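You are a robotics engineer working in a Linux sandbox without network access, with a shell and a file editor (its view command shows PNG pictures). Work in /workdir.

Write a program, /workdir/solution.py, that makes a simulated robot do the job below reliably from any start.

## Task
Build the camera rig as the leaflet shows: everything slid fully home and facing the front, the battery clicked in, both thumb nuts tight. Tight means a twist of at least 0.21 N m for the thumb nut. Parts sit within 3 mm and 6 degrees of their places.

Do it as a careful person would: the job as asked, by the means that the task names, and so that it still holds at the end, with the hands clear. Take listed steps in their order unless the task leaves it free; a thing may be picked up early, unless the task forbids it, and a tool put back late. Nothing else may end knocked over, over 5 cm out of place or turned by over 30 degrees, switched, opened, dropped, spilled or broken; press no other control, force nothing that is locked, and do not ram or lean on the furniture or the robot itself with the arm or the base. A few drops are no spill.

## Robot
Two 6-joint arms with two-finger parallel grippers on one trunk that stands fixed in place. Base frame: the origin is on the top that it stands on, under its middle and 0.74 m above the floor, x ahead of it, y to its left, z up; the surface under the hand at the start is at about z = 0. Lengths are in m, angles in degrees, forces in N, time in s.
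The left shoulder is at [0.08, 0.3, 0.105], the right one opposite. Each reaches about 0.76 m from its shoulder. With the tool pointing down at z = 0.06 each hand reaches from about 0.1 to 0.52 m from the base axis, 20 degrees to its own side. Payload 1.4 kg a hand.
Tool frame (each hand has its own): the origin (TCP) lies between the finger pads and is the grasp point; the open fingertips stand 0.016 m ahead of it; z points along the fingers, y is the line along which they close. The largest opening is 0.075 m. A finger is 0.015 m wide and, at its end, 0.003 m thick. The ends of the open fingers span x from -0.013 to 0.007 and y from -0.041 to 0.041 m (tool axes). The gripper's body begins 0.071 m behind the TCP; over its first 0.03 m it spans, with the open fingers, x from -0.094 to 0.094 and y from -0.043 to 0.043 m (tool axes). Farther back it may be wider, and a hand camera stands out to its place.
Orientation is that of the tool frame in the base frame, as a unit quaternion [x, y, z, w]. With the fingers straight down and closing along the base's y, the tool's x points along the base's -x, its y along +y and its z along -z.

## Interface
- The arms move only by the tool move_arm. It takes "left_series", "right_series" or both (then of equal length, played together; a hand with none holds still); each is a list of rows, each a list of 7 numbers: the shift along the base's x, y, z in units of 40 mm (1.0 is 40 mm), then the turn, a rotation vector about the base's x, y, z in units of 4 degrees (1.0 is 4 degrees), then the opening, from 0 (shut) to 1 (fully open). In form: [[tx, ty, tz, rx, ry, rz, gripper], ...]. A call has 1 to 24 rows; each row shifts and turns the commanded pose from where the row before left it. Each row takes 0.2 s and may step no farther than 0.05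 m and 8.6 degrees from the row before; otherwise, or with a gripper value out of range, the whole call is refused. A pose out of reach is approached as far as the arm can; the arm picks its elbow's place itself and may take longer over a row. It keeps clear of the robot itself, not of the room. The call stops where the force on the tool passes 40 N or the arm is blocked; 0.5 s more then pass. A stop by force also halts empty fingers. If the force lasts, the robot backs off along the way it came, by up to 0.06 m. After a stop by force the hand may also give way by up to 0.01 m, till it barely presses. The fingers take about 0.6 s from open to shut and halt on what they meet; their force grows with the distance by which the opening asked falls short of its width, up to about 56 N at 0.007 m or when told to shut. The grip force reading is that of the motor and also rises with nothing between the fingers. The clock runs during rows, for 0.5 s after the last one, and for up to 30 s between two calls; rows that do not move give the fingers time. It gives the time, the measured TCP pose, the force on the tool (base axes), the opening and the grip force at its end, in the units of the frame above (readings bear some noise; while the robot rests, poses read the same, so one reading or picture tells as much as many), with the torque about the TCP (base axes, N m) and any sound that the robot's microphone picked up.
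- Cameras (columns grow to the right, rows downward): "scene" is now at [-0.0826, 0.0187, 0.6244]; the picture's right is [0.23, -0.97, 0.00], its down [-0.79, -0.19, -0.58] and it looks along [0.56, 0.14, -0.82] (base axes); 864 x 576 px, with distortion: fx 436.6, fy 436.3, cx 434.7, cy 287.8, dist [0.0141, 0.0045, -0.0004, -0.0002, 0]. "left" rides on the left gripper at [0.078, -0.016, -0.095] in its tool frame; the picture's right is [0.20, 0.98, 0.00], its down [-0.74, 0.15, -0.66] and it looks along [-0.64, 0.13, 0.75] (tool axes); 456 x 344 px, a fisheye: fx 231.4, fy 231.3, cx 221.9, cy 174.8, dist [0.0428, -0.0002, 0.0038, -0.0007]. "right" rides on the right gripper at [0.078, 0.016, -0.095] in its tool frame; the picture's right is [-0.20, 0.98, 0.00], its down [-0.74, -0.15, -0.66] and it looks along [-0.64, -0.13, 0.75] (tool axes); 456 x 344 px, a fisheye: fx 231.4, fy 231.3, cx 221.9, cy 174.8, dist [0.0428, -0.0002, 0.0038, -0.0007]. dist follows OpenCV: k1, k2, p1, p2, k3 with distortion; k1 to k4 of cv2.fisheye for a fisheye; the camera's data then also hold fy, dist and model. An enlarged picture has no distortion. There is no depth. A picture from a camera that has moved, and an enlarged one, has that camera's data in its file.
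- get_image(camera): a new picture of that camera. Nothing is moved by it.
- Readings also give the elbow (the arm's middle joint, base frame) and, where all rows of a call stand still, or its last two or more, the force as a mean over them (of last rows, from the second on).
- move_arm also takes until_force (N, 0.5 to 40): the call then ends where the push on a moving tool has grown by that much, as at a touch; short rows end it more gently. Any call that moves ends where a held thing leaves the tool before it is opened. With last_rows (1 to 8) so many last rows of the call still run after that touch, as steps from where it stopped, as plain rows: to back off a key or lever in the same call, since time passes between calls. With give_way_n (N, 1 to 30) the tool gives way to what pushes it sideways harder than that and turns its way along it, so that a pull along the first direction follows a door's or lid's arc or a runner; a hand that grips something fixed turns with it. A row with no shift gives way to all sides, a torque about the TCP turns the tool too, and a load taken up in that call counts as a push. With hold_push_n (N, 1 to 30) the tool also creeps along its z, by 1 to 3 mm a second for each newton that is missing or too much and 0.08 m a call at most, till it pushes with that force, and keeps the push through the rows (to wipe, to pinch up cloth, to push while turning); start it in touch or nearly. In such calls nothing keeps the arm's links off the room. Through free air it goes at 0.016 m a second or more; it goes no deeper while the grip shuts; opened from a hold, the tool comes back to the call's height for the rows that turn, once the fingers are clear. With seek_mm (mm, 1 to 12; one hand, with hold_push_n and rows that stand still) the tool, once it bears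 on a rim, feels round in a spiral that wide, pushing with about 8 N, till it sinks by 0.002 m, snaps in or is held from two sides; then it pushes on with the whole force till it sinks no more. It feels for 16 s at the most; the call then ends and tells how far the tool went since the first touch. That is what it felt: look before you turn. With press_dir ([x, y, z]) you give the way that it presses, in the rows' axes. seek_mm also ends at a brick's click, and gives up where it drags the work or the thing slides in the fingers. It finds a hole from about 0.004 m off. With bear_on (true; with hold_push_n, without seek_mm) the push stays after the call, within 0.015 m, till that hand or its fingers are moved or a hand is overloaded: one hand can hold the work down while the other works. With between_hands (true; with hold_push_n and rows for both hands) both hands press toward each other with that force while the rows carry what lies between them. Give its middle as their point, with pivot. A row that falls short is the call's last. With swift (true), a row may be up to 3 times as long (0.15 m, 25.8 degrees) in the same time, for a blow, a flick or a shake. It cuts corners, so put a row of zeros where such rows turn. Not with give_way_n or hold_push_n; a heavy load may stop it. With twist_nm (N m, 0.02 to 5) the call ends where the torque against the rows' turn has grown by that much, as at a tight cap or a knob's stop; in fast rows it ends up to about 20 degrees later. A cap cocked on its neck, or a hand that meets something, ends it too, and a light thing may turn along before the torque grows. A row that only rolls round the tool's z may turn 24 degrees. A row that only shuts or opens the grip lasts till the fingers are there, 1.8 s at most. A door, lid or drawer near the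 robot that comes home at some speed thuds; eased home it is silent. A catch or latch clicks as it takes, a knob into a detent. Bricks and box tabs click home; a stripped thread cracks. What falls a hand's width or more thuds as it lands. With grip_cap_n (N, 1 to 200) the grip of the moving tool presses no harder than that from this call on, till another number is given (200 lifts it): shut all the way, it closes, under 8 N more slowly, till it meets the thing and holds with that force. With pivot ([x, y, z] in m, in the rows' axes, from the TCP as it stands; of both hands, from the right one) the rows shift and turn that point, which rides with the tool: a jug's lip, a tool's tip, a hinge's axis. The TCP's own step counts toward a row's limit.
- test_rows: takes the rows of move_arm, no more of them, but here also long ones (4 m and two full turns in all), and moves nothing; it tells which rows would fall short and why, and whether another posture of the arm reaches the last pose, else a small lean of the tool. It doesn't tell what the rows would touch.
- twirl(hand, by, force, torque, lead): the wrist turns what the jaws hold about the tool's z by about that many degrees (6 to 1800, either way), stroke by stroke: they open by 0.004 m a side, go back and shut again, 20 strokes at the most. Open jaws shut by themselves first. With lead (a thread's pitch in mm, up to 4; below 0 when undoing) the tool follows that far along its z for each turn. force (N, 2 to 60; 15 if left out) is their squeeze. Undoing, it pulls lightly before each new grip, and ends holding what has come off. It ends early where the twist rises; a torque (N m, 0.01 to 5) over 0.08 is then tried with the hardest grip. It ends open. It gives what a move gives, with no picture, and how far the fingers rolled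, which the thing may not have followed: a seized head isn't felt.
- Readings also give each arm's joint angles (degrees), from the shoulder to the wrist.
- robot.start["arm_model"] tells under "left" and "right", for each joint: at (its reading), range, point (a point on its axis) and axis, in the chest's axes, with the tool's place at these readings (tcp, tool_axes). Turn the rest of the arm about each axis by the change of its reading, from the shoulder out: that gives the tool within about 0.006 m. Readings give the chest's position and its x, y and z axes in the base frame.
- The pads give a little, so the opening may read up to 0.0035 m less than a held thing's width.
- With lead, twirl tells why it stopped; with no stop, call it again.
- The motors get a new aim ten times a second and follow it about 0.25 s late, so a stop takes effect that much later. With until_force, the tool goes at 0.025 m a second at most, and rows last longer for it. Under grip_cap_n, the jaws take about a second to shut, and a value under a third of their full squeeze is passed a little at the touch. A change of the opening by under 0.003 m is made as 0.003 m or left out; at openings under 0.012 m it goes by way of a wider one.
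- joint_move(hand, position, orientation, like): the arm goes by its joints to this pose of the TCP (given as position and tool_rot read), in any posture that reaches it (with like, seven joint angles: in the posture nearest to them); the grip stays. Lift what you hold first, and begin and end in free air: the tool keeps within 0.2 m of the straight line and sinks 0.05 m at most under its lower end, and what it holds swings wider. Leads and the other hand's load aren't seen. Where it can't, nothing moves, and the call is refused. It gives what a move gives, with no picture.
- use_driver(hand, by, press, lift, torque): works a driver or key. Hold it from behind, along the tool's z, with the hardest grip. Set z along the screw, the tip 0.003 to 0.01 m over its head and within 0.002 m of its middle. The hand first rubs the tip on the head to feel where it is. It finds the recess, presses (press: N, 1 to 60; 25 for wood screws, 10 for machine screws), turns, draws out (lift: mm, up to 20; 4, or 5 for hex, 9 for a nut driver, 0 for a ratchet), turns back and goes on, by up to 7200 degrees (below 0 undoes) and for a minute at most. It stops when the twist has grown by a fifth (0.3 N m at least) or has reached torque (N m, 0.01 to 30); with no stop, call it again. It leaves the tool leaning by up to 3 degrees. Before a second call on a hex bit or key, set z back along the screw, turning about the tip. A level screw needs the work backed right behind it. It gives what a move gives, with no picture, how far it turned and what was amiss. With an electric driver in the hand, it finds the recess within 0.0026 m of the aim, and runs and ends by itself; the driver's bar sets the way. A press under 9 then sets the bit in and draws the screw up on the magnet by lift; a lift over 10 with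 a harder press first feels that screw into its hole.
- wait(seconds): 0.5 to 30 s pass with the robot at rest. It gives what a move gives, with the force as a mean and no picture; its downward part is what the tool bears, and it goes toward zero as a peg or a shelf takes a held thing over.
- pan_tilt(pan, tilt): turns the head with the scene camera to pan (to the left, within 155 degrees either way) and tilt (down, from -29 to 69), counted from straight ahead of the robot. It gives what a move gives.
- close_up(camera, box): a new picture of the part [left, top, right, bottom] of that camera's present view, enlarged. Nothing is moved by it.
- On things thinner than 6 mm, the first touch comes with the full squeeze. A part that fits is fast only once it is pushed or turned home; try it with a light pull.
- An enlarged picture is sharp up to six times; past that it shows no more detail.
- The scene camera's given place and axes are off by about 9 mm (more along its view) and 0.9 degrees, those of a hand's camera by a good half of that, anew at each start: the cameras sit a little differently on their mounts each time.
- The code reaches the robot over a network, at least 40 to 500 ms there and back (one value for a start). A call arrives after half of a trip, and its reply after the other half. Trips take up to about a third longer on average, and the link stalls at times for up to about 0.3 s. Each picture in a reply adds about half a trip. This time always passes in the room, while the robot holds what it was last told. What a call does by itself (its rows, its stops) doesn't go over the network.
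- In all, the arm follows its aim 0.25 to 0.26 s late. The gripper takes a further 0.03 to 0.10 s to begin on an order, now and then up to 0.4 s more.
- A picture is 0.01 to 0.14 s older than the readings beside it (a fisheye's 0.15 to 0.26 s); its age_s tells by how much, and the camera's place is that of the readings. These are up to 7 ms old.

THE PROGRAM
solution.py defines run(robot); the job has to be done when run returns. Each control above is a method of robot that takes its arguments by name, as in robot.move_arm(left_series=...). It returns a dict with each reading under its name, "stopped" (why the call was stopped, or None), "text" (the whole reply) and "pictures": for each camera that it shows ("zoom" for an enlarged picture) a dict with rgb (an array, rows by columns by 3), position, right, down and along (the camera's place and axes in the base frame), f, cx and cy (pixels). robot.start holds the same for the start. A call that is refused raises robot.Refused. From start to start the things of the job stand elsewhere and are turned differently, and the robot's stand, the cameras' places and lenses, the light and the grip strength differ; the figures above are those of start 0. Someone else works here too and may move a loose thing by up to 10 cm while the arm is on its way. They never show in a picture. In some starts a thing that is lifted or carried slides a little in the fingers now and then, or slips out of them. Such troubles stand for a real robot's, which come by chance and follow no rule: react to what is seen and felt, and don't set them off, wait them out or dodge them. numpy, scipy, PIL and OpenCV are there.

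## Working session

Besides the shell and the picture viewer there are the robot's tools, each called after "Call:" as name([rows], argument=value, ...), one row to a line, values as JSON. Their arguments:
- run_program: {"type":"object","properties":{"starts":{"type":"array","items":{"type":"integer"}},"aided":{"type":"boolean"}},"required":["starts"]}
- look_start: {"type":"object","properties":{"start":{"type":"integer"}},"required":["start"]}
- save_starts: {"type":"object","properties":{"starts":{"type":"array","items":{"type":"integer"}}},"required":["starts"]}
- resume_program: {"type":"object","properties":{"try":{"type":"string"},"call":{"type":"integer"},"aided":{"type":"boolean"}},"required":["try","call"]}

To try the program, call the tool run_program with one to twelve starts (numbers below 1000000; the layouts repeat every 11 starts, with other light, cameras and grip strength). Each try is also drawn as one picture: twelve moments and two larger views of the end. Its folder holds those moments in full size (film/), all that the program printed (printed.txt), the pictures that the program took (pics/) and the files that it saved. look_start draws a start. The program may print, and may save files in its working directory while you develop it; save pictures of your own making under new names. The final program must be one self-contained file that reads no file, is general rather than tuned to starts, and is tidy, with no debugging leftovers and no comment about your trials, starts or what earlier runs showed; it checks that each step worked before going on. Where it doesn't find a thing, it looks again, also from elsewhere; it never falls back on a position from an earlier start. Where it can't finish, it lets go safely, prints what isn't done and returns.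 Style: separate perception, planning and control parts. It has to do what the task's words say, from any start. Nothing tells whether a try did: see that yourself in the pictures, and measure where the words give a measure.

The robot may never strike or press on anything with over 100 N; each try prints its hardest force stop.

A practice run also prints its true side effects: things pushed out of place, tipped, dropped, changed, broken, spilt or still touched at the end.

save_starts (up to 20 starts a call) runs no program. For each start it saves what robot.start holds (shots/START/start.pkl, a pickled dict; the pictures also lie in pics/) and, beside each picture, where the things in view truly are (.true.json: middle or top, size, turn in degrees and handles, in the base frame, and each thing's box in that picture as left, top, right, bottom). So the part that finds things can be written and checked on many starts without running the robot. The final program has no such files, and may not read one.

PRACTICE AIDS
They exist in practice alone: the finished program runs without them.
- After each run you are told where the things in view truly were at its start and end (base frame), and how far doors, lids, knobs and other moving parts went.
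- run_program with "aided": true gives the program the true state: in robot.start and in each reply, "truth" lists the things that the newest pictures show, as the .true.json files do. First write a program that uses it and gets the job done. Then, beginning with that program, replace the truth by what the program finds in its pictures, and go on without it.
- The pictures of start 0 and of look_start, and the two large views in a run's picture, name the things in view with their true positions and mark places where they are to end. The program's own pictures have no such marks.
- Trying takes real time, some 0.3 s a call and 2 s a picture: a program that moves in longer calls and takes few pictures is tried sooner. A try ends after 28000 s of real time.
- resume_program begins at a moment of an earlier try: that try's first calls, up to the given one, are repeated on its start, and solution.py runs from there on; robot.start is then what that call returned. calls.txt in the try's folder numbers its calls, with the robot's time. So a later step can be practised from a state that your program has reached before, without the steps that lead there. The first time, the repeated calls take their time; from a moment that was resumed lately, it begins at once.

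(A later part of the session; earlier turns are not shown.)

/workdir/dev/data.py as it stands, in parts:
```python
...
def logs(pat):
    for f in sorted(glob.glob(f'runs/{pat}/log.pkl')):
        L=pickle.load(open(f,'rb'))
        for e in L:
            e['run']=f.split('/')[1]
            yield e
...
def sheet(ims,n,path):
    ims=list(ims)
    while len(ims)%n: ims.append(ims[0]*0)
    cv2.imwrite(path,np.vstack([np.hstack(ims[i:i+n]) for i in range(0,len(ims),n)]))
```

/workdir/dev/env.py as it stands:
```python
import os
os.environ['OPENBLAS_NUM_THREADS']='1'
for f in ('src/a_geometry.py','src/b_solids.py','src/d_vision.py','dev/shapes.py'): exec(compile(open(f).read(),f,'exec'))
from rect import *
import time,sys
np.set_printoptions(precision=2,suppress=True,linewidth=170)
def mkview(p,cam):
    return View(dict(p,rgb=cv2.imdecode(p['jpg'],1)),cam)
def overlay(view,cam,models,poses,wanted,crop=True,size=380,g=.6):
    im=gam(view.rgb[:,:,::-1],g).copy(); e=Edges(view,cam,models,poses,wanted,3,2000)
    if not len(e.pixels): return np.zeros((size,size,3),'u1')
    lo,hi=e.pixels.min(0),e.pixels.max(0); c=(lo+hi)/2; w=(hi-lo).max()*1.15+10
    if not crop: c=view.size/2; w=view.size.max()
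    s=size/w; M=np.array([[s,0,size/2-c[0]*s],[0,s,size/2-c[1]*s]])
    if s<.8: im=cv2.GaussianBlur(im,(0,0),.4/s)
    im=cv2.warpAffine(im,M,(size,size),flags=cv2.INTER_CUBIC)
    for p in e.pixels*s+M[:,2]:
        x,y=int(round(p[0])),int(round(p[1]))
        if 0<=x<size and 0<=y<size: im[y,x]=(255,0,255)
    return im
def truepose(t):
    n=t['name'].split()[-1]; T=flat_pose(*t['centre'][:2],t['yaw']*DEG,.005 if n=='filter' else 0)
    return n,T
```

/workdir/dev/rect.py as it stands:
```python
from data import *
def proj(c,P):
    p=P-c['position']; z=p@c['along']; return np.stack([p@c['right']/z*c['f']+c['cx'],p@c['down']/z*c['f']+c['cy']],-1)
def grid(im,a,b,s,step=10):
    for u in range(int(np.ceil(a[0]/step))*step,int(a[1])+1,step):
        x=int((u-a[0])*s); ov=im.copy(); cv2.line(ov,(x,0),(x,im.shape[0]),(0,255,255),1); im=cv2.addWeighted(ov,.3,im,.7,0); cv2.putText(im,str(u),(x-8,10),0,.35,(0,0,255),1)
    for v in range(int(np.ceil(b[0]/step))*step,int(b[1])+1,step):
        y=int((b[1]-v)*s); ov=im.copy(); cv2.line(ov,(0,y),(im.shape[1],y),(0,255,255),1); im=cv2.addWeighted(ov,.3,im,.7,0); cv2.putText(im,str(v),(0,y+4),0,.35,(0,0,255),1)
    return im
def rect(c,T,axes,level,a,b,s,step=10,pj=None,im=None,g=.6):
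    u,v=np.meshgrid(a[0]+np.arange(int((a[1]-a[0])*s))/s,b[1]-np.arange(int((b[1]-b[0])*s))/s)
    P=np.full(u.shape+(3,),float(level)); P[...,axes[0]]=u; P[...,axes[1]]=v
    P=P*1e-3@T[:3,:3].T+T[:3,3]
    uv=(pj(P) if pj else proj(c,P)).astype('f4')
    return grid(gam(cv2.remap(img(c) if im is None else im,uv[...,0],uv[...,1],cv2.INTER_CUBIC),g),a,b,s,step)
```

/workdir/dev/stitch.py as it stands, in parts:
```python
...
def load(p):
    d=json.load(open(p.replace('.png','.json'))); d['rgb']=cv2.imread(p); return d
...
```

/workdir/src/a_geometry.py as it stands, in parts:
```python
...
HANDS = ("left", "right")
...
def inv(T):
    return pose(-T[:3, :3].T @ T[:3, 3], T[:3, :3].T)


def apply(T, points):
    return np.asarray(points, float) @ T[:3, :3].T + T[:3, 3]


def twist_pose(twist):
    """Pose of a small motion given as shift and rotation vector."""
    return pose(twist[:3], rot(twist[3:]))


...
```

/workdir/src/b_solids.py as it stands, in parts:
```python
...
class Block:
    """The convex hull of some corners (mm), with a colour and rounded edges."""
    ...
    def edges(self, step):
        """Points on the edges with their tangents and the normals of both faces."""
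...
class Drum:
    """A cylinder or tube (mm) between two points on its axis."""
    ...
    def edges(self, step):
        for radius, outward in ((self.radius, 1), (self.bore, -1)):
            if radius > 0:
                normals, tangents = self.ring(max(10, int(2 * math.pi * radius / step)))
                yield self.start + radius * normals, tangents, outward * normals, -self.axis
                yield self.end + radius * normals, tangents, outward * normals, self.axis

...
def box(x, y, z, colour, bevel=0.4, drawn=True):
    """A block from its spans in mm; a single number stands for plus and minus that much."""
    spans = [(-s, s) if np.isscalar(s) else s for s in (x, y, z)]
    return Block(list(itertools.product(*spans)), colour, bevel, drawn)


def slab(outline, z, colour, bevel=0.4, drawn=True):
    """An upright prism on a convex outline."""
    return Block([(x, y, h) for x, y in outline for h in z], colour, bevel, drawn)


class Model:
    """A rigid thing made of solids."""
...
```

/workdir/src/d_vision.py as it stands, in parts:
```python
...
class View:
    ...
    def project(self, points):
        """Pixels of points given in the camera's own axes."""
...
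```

View /workdir/out/a.png

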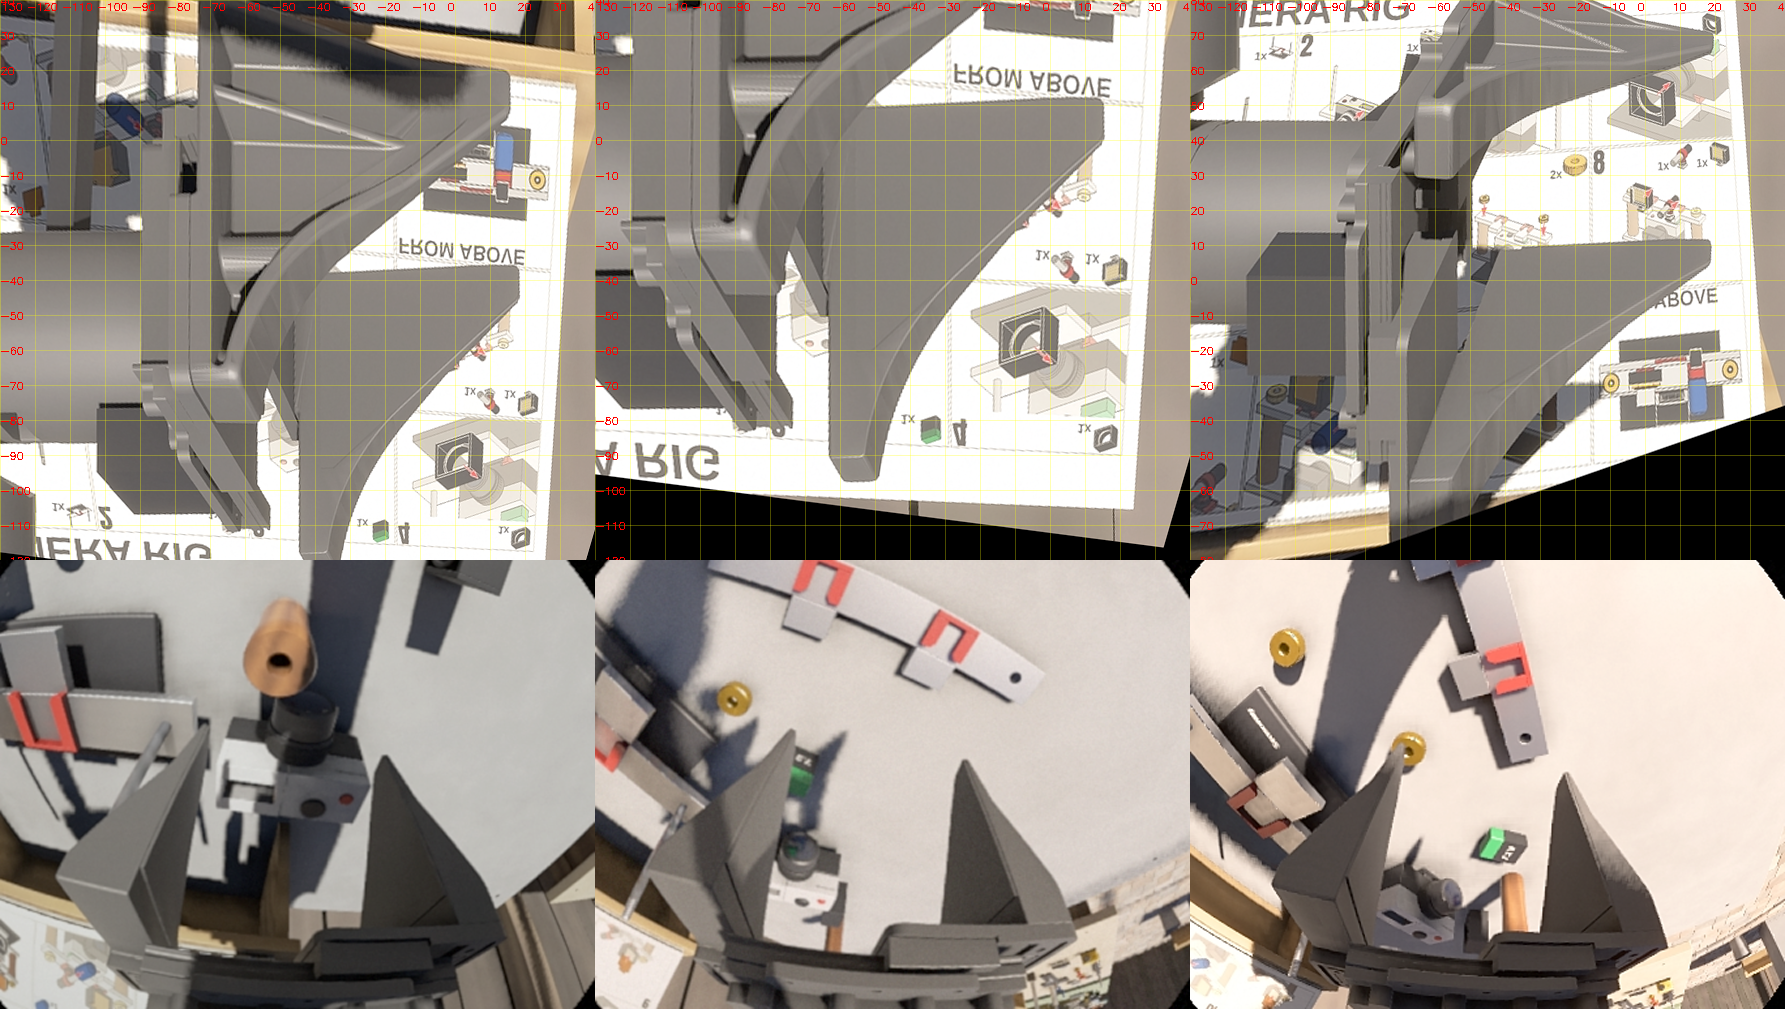

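```bash
cd /workdir; cat > src/c_models.py <<'E'


# =====================================================================================
# The things of the job. Lengths in mm; x is to the right, -y the front, z = 0 the foot
# =====================================================================================

TABLE_COLOUR = (205, 200, 200)
DARK, SLATE, GREY, WHITE = (62, 62, 64), (100, 100, 104), (175, 172, 175), (215, 215, 220)
RED, GREEN, BLUE, ORANGE = (215, 70, 62), (75, 190, 110), (105, 150, 210), (235, 160, 65)
WOOD, BRASS, PINE, STEEL = (190, 115, 65), (185, 145, 45), (205, 155, 95), (120, 117, 115)
SIDES = (-1, 1)


def span(side, a, b):
    return sorted((side * a, side * b))


def shoe(x, z, half, gap, slot, front, stop, back, height, lip):
    """A red slide-in shoe that is open to the front."""
    solids = [box((x - half, x + half), (stop, back), (z, z + height), RED)]
    for side in SIDES:
        rail = ((half, front), (half, stop), (gap, stop), (gap, front + 3.5), (gap + 3.5, front))
        solids += [slab([(x + side * a, b) for a, b in rail], (z + lip, z + height), RED),
                   box(sorted((x + side * slot, x + side * half)), (front, stop), (z, z + lip), RED)]
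    return solids


def shoe_foot(y):
    """The foot and locking wheel under the light and the microphone."""
    outline = [(i * a, y + j * b) for a, b in ((10, 8.5), (8, 10.5)) for i in SIDES for j in SIDES]
    return [slab(outline, (0, 3.3), GREY, 0.3), Drum((0, y, 3.3), (0, y, 9), 5.5, DARK, drawn=False),
            Drum((0, y, 9), (0, y, 14), 11, DARK, drawn=False)]


def make_models():
    """Each thing's shape; the undrawn solids hide and collide but give no edges."""
    stand = [box(90, 65, (0, 11.5), DARK, 1.5), box(125, (-15.5, 32.1), (31, 40), GREY, 0.7),
             box(28.2, (-63.3, -15.5), (31, 40), GREY, 0.7), Drum((0, 5, 11), (0, 5, 31), 16, DARK, drawn=False),
             *shoe(0, 40, 27.6, 15.7, 20.5, -16.5, 27.2, 32.1, 8.2, 4.5),
             *[Drum((side * 105, 5, 40), (side * 105, 5, 164), 4, GREY, bevel=0.7) for side in SIDES]]
    bar = [box(125, (-5, 27), (0, 12), GREY, 0.5)]
    for side in SIDES:
        bar += [box(span(side, 29.5, 60.5), (-27, -5), (0, 12), GREY, 0.5),
                Drum((side * 105, 11, -0.02), (side * 105, 11, 12.02), 4.7, STEEL, bevel=0),
                *shoe(side * 45, 12, 15.5, 6.7, 11.5, 0, 22.3, 26.2, 6.2, 4)]
    camera = [box(50, (-4, 36), (10, 42), DARK, 1), box((-50, 10.5), (-4, 36), (42, 69.5), WHITE, 1),
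              box((45.1, 50), (-4, 36), (42, 69.5), WHITE, 0.5), box((10.5, 45.1), (-4, 7.6), (42, 69.5), WHITE, 0.5),
              box((10.5, 45.1), (24.3, 36), (42, 69.5), WHITE, 0.5), box(35.5, (36, 36.6), (16, 59.7), DARK, 0),
              Drum((0, -39, 39.5), (0, -22, 39.5), 20, SLATE, bevel=1),
              Drum((0, -22, 39.5), (0, -4, 39.5), 22.1, DARK, bevel=1),
              Drum((-16.3, 22.4, 69.5), (-16.3, 22.4, 71), 9, DARK), Drum((-36.2, 9.7, 69.5), (-36.2, 9.7, 71.3), 4.5, RED),
              box(19.2, (-6, 38), (0, 4.2), DARK, 0.5), box(14, (-4, 36), (4.2, 10), DARK, drawn=False)]
    hood = [*[box(span(side, 24.7, 28), 15, (0, 50), DARK) for side in SIDES],
            box(24.7, 15, (0, 3.3), DARK), box(24.7, 15, (46.7, 50), DARK),
            Drum((0, -1.2, 25), (0, 14.5, 25), 23.5, DARK, bore=20.2)]
    light = [box(29, (-4.8, 13.5), (16, 59.6), DARK, 1.5), box(23, (-5.1, -4.8), (21, 57), (225, 215, 180), 0),
             box(29, (-13.5, -4.8), (16, 20.3), DARK), *shoe_foot(1.7)]
    for side in SIDES:
        light += [box(span(side, 25.4, 29), (-13.5, -4.8), (20.3, 59), DARK),
                  box(span(side, 21, 25.4), (-13.5, -9.6), (20.3, 59), DARK)]
    microphone = [Drum((0, -42, 34), (0, -1.7, 34), 9.1, GREY, bevel=1), Drum((0, -1.7, 34), (0, 14.5, 34), 13.5, RED, bevel=1),
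                  Drum((0, 14.5, 34), (0, 42, 34), 10.2, SLATE, bevel=1), box(5, (1, 11), (14, 22), RED, drawn=False),
                  *shoe_foot(5.8)]
    holder = [box(36, 20, (0, 4.2), PINE, 0.7)]
    for side in SIDES:
        holder += [box(36, span(side, 2.6, 12), (4.2, 22), PINE, 0.7), box(span(side, 26, 36), 2.6, (4.2, 22), PINE, 0.7)]
    plates = []
    for side in SIDES:
        outline = ((-35, 300), (35, 300), (35, 205.3), (30, 200.3), (-30, 200.3), (-35, 205.3))
        plates += [slab([(60 + x, side * y) for x, y in outline], (-1, 0.1), STEEL, 0),
                   Drum((60, side * 300, 0), (60, side * 300, 160), 46, STEEL, drawn=False),
                   *[Drum((x, side * y, -1), (x, side * y, 0.11), 2.8, TABLE_COLOUR, bevel=0)
                     for x in (40, 80) for y in (210, 250)]]
    board = [(x, y + 0.81 * back, z - 0.59 * back) for x in (-210, 210) for y, z in ((-96.5, 140), (96.5, 405)) for back in (0, 4)]
    easel = [Block(board, WHITE, 0), box(220, (-110, 110), (122, 138), PINE, 1),
             *[box(span(side, 200, 215), (-100, 110), (0, 122), PINE, 1) for side in SIDES],
             Block([(x, y, z) for x in (-210, 210) for y, z in ((-92, 138), (100, 400), (110, 138))], GREY, drawn=False)]
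    shapes = dict(
        stand=stand, bar=bar, camera=camera, hood=hood, light=light, microphone=microphone, holder=holder,
        plates=plates, easel=easel,
        windshield=[Drum((0, -18, 15.5), (0, 26, 15.5), 15.7, BLUE, bore=9.5, bevel=1.5),
                    Drum((0, -26, 15.5), (0, -18, 15.5), 12, BLUE, bevel=4, drawn=False)],
        filter=[box(25, 2.1, (0, 44), ORANGE), box(13, 2.1, (44, 58), ORANGE, 0.7)],
        battery=[box(17, 8, (0, 28.6), DARK, 0.7), box(17, 8, (28.6, 43), GREEN, 1.2)],
        grip=[Drum((0, 0, 0), (0, 0, 95), 14.5, WOOD, bore=4.8, bevel=1.4)],
        nut=[Drum((0, 0, 6), (0, 0, 15), 14.2, BRASS, bore=4, bevel=1.2), Drum((0, 0, 0), (0, 0, 6), 8.5, BRASS, bore=4)])
    return {name: Model(solids) for name, solids in shapes.items()}


def make_finger(side):
    """A finger in the tool's axes, with its pad on the plane y = 0."""
    def block(corners, **more):
        return Block([(x, side * y, z) for x, y, z in corners], STEEL, **more)

    tip = block([(7, 0, 16), (-5, 0, 16), (-36, 0, -17), (-36, 0, -45), (7, 0, -45),
                 (7, 3, 16), (-5, 3, 16), (7, 27, -45), (-36, 27, -45), (-36, 12, -17)])
    root = block([(x, y, z) for x in (-36, 7) for y in (0, 27) for z in (-70, -45)], drawn=False)
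    heel = block([(x, y, z) for x, z in ((-36, -17), (-62, -37), (-62, -70), (-36, -70)) for y in (0, 20)], drawn=False)
    spur = block([(x, y, z) for x, z in ((-62, -37), (-95, -48), (-95, -70), (-62, -70)) for y in (0, 18)], drawn=False)
    return Model([tip, root, heel, spur])


def make_palm(hand):
    """The gripper's body and its camera, in the tool's axes."""
    y = -16 if hand == "left" else 16
    return Model([box((-96, 9), 56, (-90, -62), STEEL, drawn=False), box((-98, -68), 16, (-118, -88), DARK, drawn=False),
                  Drum((-44, 0, -88), (-44, 0, -196), 31, STEEL, drawn=False),
                  box((-20, 80), (y - 14, y + 8), (-122, -100), STEEL, drawn=False),
                  box((80, 103), (y - 15, y + 15), (-122, -90), DARK, drawn=False)])


MODELS = make_models()
FINGERS = [make_finger(side) for side in SIDES]
PALMS = {hand: make_palm(hand) for hand in HANDS}
UPPER_ARM = Model([Drum((0, 0, -30), (0, 0, 310), 52, WHITE, drawn=False)])
FOREARM = Model([Drum((0, 0, -20), (0, 0, 290), 62, WHITE, drawn=False)])
WRIST = Model([box((-32, 95), 36, (-80, 34), STEEL, drawn=False)])
POLE = Model([Drum((0, 0, 0), (0, 0, 45), 52, STEEL, drawn=False), Drum((0, 0, 0), (0, 0, 560), 28, STEEL, drawn=False)])
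E
cat > dev/e1.py <<'E'
exec(open('dev/env.py').read()); exec(open('src/c_models.py').read())
cal=pickle.load(open('dev/cal1.pkl','rb')); ims=[]
for run,i in (('006_start12',1),('006_start21',2),('006_start19',1),('006_start14',1)):
    e=[e for e in logs(run) if e['tag']=='wide'][i]; v=mkview(e['pic']['scene'],'scene'); cam=v.given@twist_pose(cal[run])
    t=[t for t in json.load(open(f'shots/{int(run[-2:])%11}/pics/000_scene.true.json'))['things'] if 'leaflet' in t['name']][0] if 'json' in dir() else None
    T=truepose(t)[1]; ims.append(overlay(v,cam,[MODELS['easel']],[T],[0],size=450,g=.8))
    im=gam(v.rgb[:,:,::-1])
    if run=='006_start19':
        w=rect(None,T,(0,1),-740,(-2000,0),(-500,1000),.3,100,pj=lambda P:v.project(apply(inv(cam),P)),im=v.rgb[:,:,::-1])
        w2=rect(None,T,(0,1),0,(-800,700),(-800,700),.3,100,pj=lambda P:v.project(apply(inv(cam),P)),im=v.rgb[:,:,::-1])
ims+=[w[:,:450],w[:,150:],w2]
sheet(ims,4,'out/a.png')
E
python3 dev/e1.py
```

```text
(no output)
```

View /workdir/out/a.png

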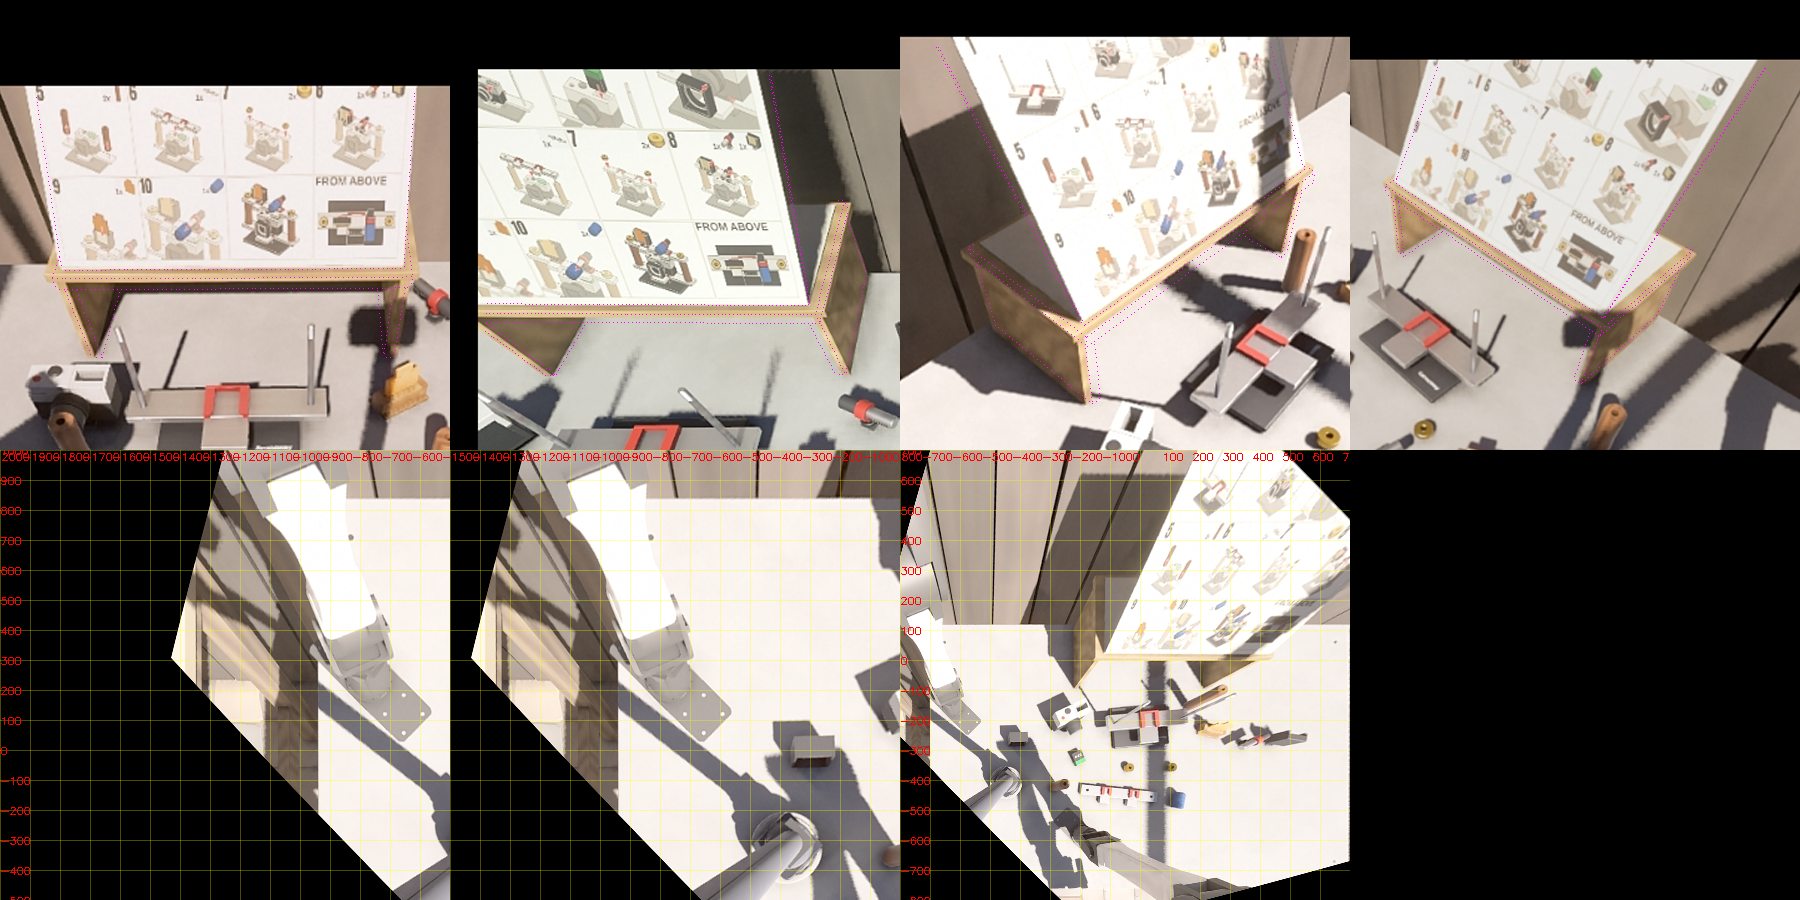

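```bash
cd /workdir; ls; ls src dev runs out; wc -l src/*.py dev/*.py; cat src/a_geometry.py
```

```text
dev
out
pics
runs
shots
solution.py
src
start0
dev:
cal1.pkl
cal1.py
data.py
e1.py
env.py
exp1.py
exp2.py
g1.py
k0.py
k1.py
leaf.py
mini.py
obs.py
ov.py
par.json
rect.py
s1.py
s2.py
shapes.py
show.py
stitch.py
t1.py
tune.py

out:
a.png
leaf.png
ov.png
table.png

runs:
002_start0
003_start0
004_start1
004_start10
004_start11
004_start12
004_start2
004_start3
004_start4
004_start5
004_start6
004_start7
004_start8
004_start9
005_start1
006_start12
006_start13
006_start14
006_start16
006_start19
006_start20
006_start21

src:
a_geometry.py
b_solids.py
c_models.py
d_vision.py
  175 src/a_geometry.py
  193 src/b_solids.py
  118 src/c_models.py
  239 src/d_vision.py
   20 dev/cal1.py
   13 dev/data.py
   12 dev/e1.py
   23 dev/env.py
   26 dev/exp1.py
   13 dev/exp2.py
   15 dev/g1.py
   17 dev/k0.py
   14 dev/k1.py
   18 dev/leaf.py
   27 dev/mini.py
   20 dev/obs.py
   12 dev/ov.py
   15 dev/rect.py
   16 dev/s1.py
   13 dev/s2.py
   84 dev/shapes.py
    7 dev/show.py
   20 dev/stitch.py
    9 dev/t1.py
   43 dev/tune.py
 1162 total
"""Builds the camera rig of the leaflet with a two-armed robot."""
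import itertools
import math

import cv2
import numpy as np
from scipy import ndimage
from scipy.spatial import ConvexHull
from scipy.spatial.transform import Rotation

# =====================================================================================
# Geometry and kinematics
# =====================================================================================

MM = 1e-3
DEG = math.pi / 180
X, Y, Z = np.eye(3)
HANDS = ("left", "right")


def unit(v):
    v = np.asarray(v, float)
    return v / (np.linalg.norm(v, axis=-1, keepdims=True) + 1e-12)


def rot(vector):
    """Rotation matrix of a rotation vector."""
    return cv2.Rodrigues(np.asarray(vector, float).reshape(3, 1))[0]


def rotvec(matrix):
    return Rotation.from_matrix(matrix).as_rotvec()


def pose(position=(0, 0, 0), rotation=None):
    T = np.eye(4)
    T[:3, 3] = position
    if rotation is not None:
        T[:3, :3] = rotation
    return T


def shift(x=0.0, y=0.0, z=0.0):
    return pose((x, y, z))


def turn(axis, angle):
    return pose(rotation=rot(np.asarray(axis, float) * angle))


def flat_pose(x, y, yaw, z=0.0):
    return pose((x, y, z), rot(Z * yaw))


def yaw_of(T):
    return math.atan2(T[1, 0], T[0, 0])


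def inv(T):
    return pose(-T[:3, :3].T @ T[:3, 3], T[:3, :3].T)


def apply(T, points):
    return np.asarray(points, float) @ T[:3, :3].T + T[:3, 3]


def twist_pose(twist):
    """Pose of a small motion given as shift and rotation vector."""
    return pose(twist[:3], rot(twist[3:]))


def pose_twist(T):
    return np.concatenate([T[:3, 3], rotvec(T[:3, :3])])


def pose_gap(A, B):
    """Distance and angle between two poses."""
    return np.linalg.norm(A[:3, 3] - B[:3, 3]), np.linalg.norm(rotvec(A[:3, :3].T @ B[:3, :3]))


def blend(A, B, share):
    return pose(A[:3, 3] + share * (B[:3, 3] - A[:3, 3]),
                rot(share * rotvec(B[:3, :3] @ A[:3, :3].T)) @ A[:3, :3])


def wrap(angle):
    return (angle + math.pi) % (2 * math.pi) - math.pi


class Kinematics:
    """One arm. Its joints: swing, shoulder, elbow, wrist pitch, wrist yaw, roll (radians)."""

    UPPER = 0.264
    FORE = (0.245, 0.060)
    WRIST = 0.074
    TOOL = np.array([0.044, 0.0, 0.1663])
    SHOULDER_OUT = 0.02
    SHOULDER_HEIGHT = 0.105

    def __init__(self, hand, model):
        self.sign = -1.0 if hand == "left" else 1.0
        self.base = np.array([model["point"][0][0], model["point"][0][1], 0.0])
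        ends = [self.from_reading(end) for end in np.array(model["range"], float).T]
        self.low, self.high = np.minimum(*ends), np.maximum(*ends)

    def from_reading(self, angles):
        a = np.asarray(angles, float)
        return DEG * np.array([self.sign * a[0], a[1], a[3], a[4], self.sign * (90 - a[5]), self.sign * a[6]])

    def to_reading(self, q):
        a = np.asarray(q) / DEG
        return [self.sign * a[0], a[1], 0.0, a[2], a[3], 90 - self.sign * a[4], self.sign * a[5]]

    def chain(self, q):
        """Joint points (..., 6, 3), joint axes (..., 6, 3) and tool pose (..., 4, 4)."""
        q = np.asarray(q, float)
        c, s = np.cos(q[..., 0]), np.sin(q[..., 0])
        out = np.stack([c, s, 0 * c], -1)
        side = np.stack([-s, c, 0 * c], -1)
        up = np.zeros_like(out) + Z

        def pitched(angle):
            return np.sin(angle)[..., None] * out + np.cos(angle)[..., None] * up

        def mix(angle, a, b):
            return np.cos(angle)[..., None] * a + np.sin(angle)[..., None] * b

        fore = q[..., 1] + q[..., 2]
        hand = fore + q[..., 3]
        base = np.zeros_like(out) + self.base
        shoulder = base + self.SHOULDER_OUT * out + self.SHOULDER_HEIGHT * up
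        elbow = shoulder + self.UPPER * pitched(q[..., 1])
        wrist = elbow + self.FORE[0] * pitched(fore) + self.FORE[1] * pitched(fore - math.pi / 2)
        ahead, over = pitched(hand), pitched(hand - math.pi / 2)
        centre = wrist + self.WRIST * ahead
        z = mix(q[..., 4], ahead, side)
        across = mix(q[..., 4], side, -ahead)
        x, y = mix(q[..., 5], -over, across), mix(q[..., 5], across, over)
        T = np.zeros(q.shape[:-1] + (4, 4))
        T[..., :3, 0], T[..., :3, 1], T[..., :3, 2] = x, y, z
        T[..., :3, 3] = centre + self.TOOL[0] * x + self.TOOL[2] * z
        T[..., 3, 3] = 1
        return (np.stack([base, shoulder, elbow, wrist, centre, centre], -2),
                np.stack([up, side, side, side, over, z], -2), T)

    def tool(self, q):
        return self.chain(q)[2]

    def jacobian(self, q):
        """Shift of the TCP and turn of the tool, in base axes, per radian of each joint."""
        points, axes, T = self.chain(q)
        return np.vstack([np.cross(axes, T[:3, 3] - points).T, axes.T])

    def solve(self, T):
        """Joint angles for tool poses (..., 4, 4), and how far (radians) they stay inside their ranges."""
        x, z = T[..., :3, 0], T[..., :3, 2]
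        centre = T[..., :3, 3] - self.TOOL[0] * x - self.TOOL[2] * z - self.base
        swing = np.arctan2(centre[..., 1], centre[..., 0])
        out = np.stack([np.cos(swing), np.sin(swing), 0 * swing], -1)
        side = np.stack([-np.sin(swing), np.cos(swing), 0 * swing], -1)
        yaw = np.arcsin(np.clip((z * side).sum(-1), -1, 1))
        hand = (np.arctan2((z * out).sum(-1), z[..., 2]) + math.pi / 4) % (2 * math.pi) - math.pi / 4
        ahead = np.sin(hand)[..., None] * out + np.cos(hand)[..., None] * Z
        over = np.cross(ahead, side)
        roll = np.arctan2((x * np.cross(over, z)).sum(-1), -(x * over).sum(-1))
        wrist = centre - self.WRIST * ahead
        r, h = (wrist * out).sum(-1) - self.SHOULDER_OUT, wrist[..., 2] - self.SHOULDER_HEIGHT
        fore, crank = math.hypot(*self.FORE), math.atan2(self.FORE[1], self.FORE[0])
        cosine = (r * r + h * h - self.UPPER ** 2 - fore ** 2) / (2 * self.UPPER * fore)
        bend = np.arccos(np.clip(cosine, -1, 1))
        shoulder = np.arctan2(r, h) - np.arctan2(fore * np.sin(bend), self.UPPER + fore * np.cos(bend))
        elbow = bend + crank
        q = np.stack([swing, shoulder, elbow, wrap(hand - shoulder - elbow), yaw, roll], -1)
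        room = np.minimum(q - self.low, self.high - q).min(-1)
        return q, np.minimum(room, np.where(cosine < 1, bend / 2.5, 1 - cosine))
```

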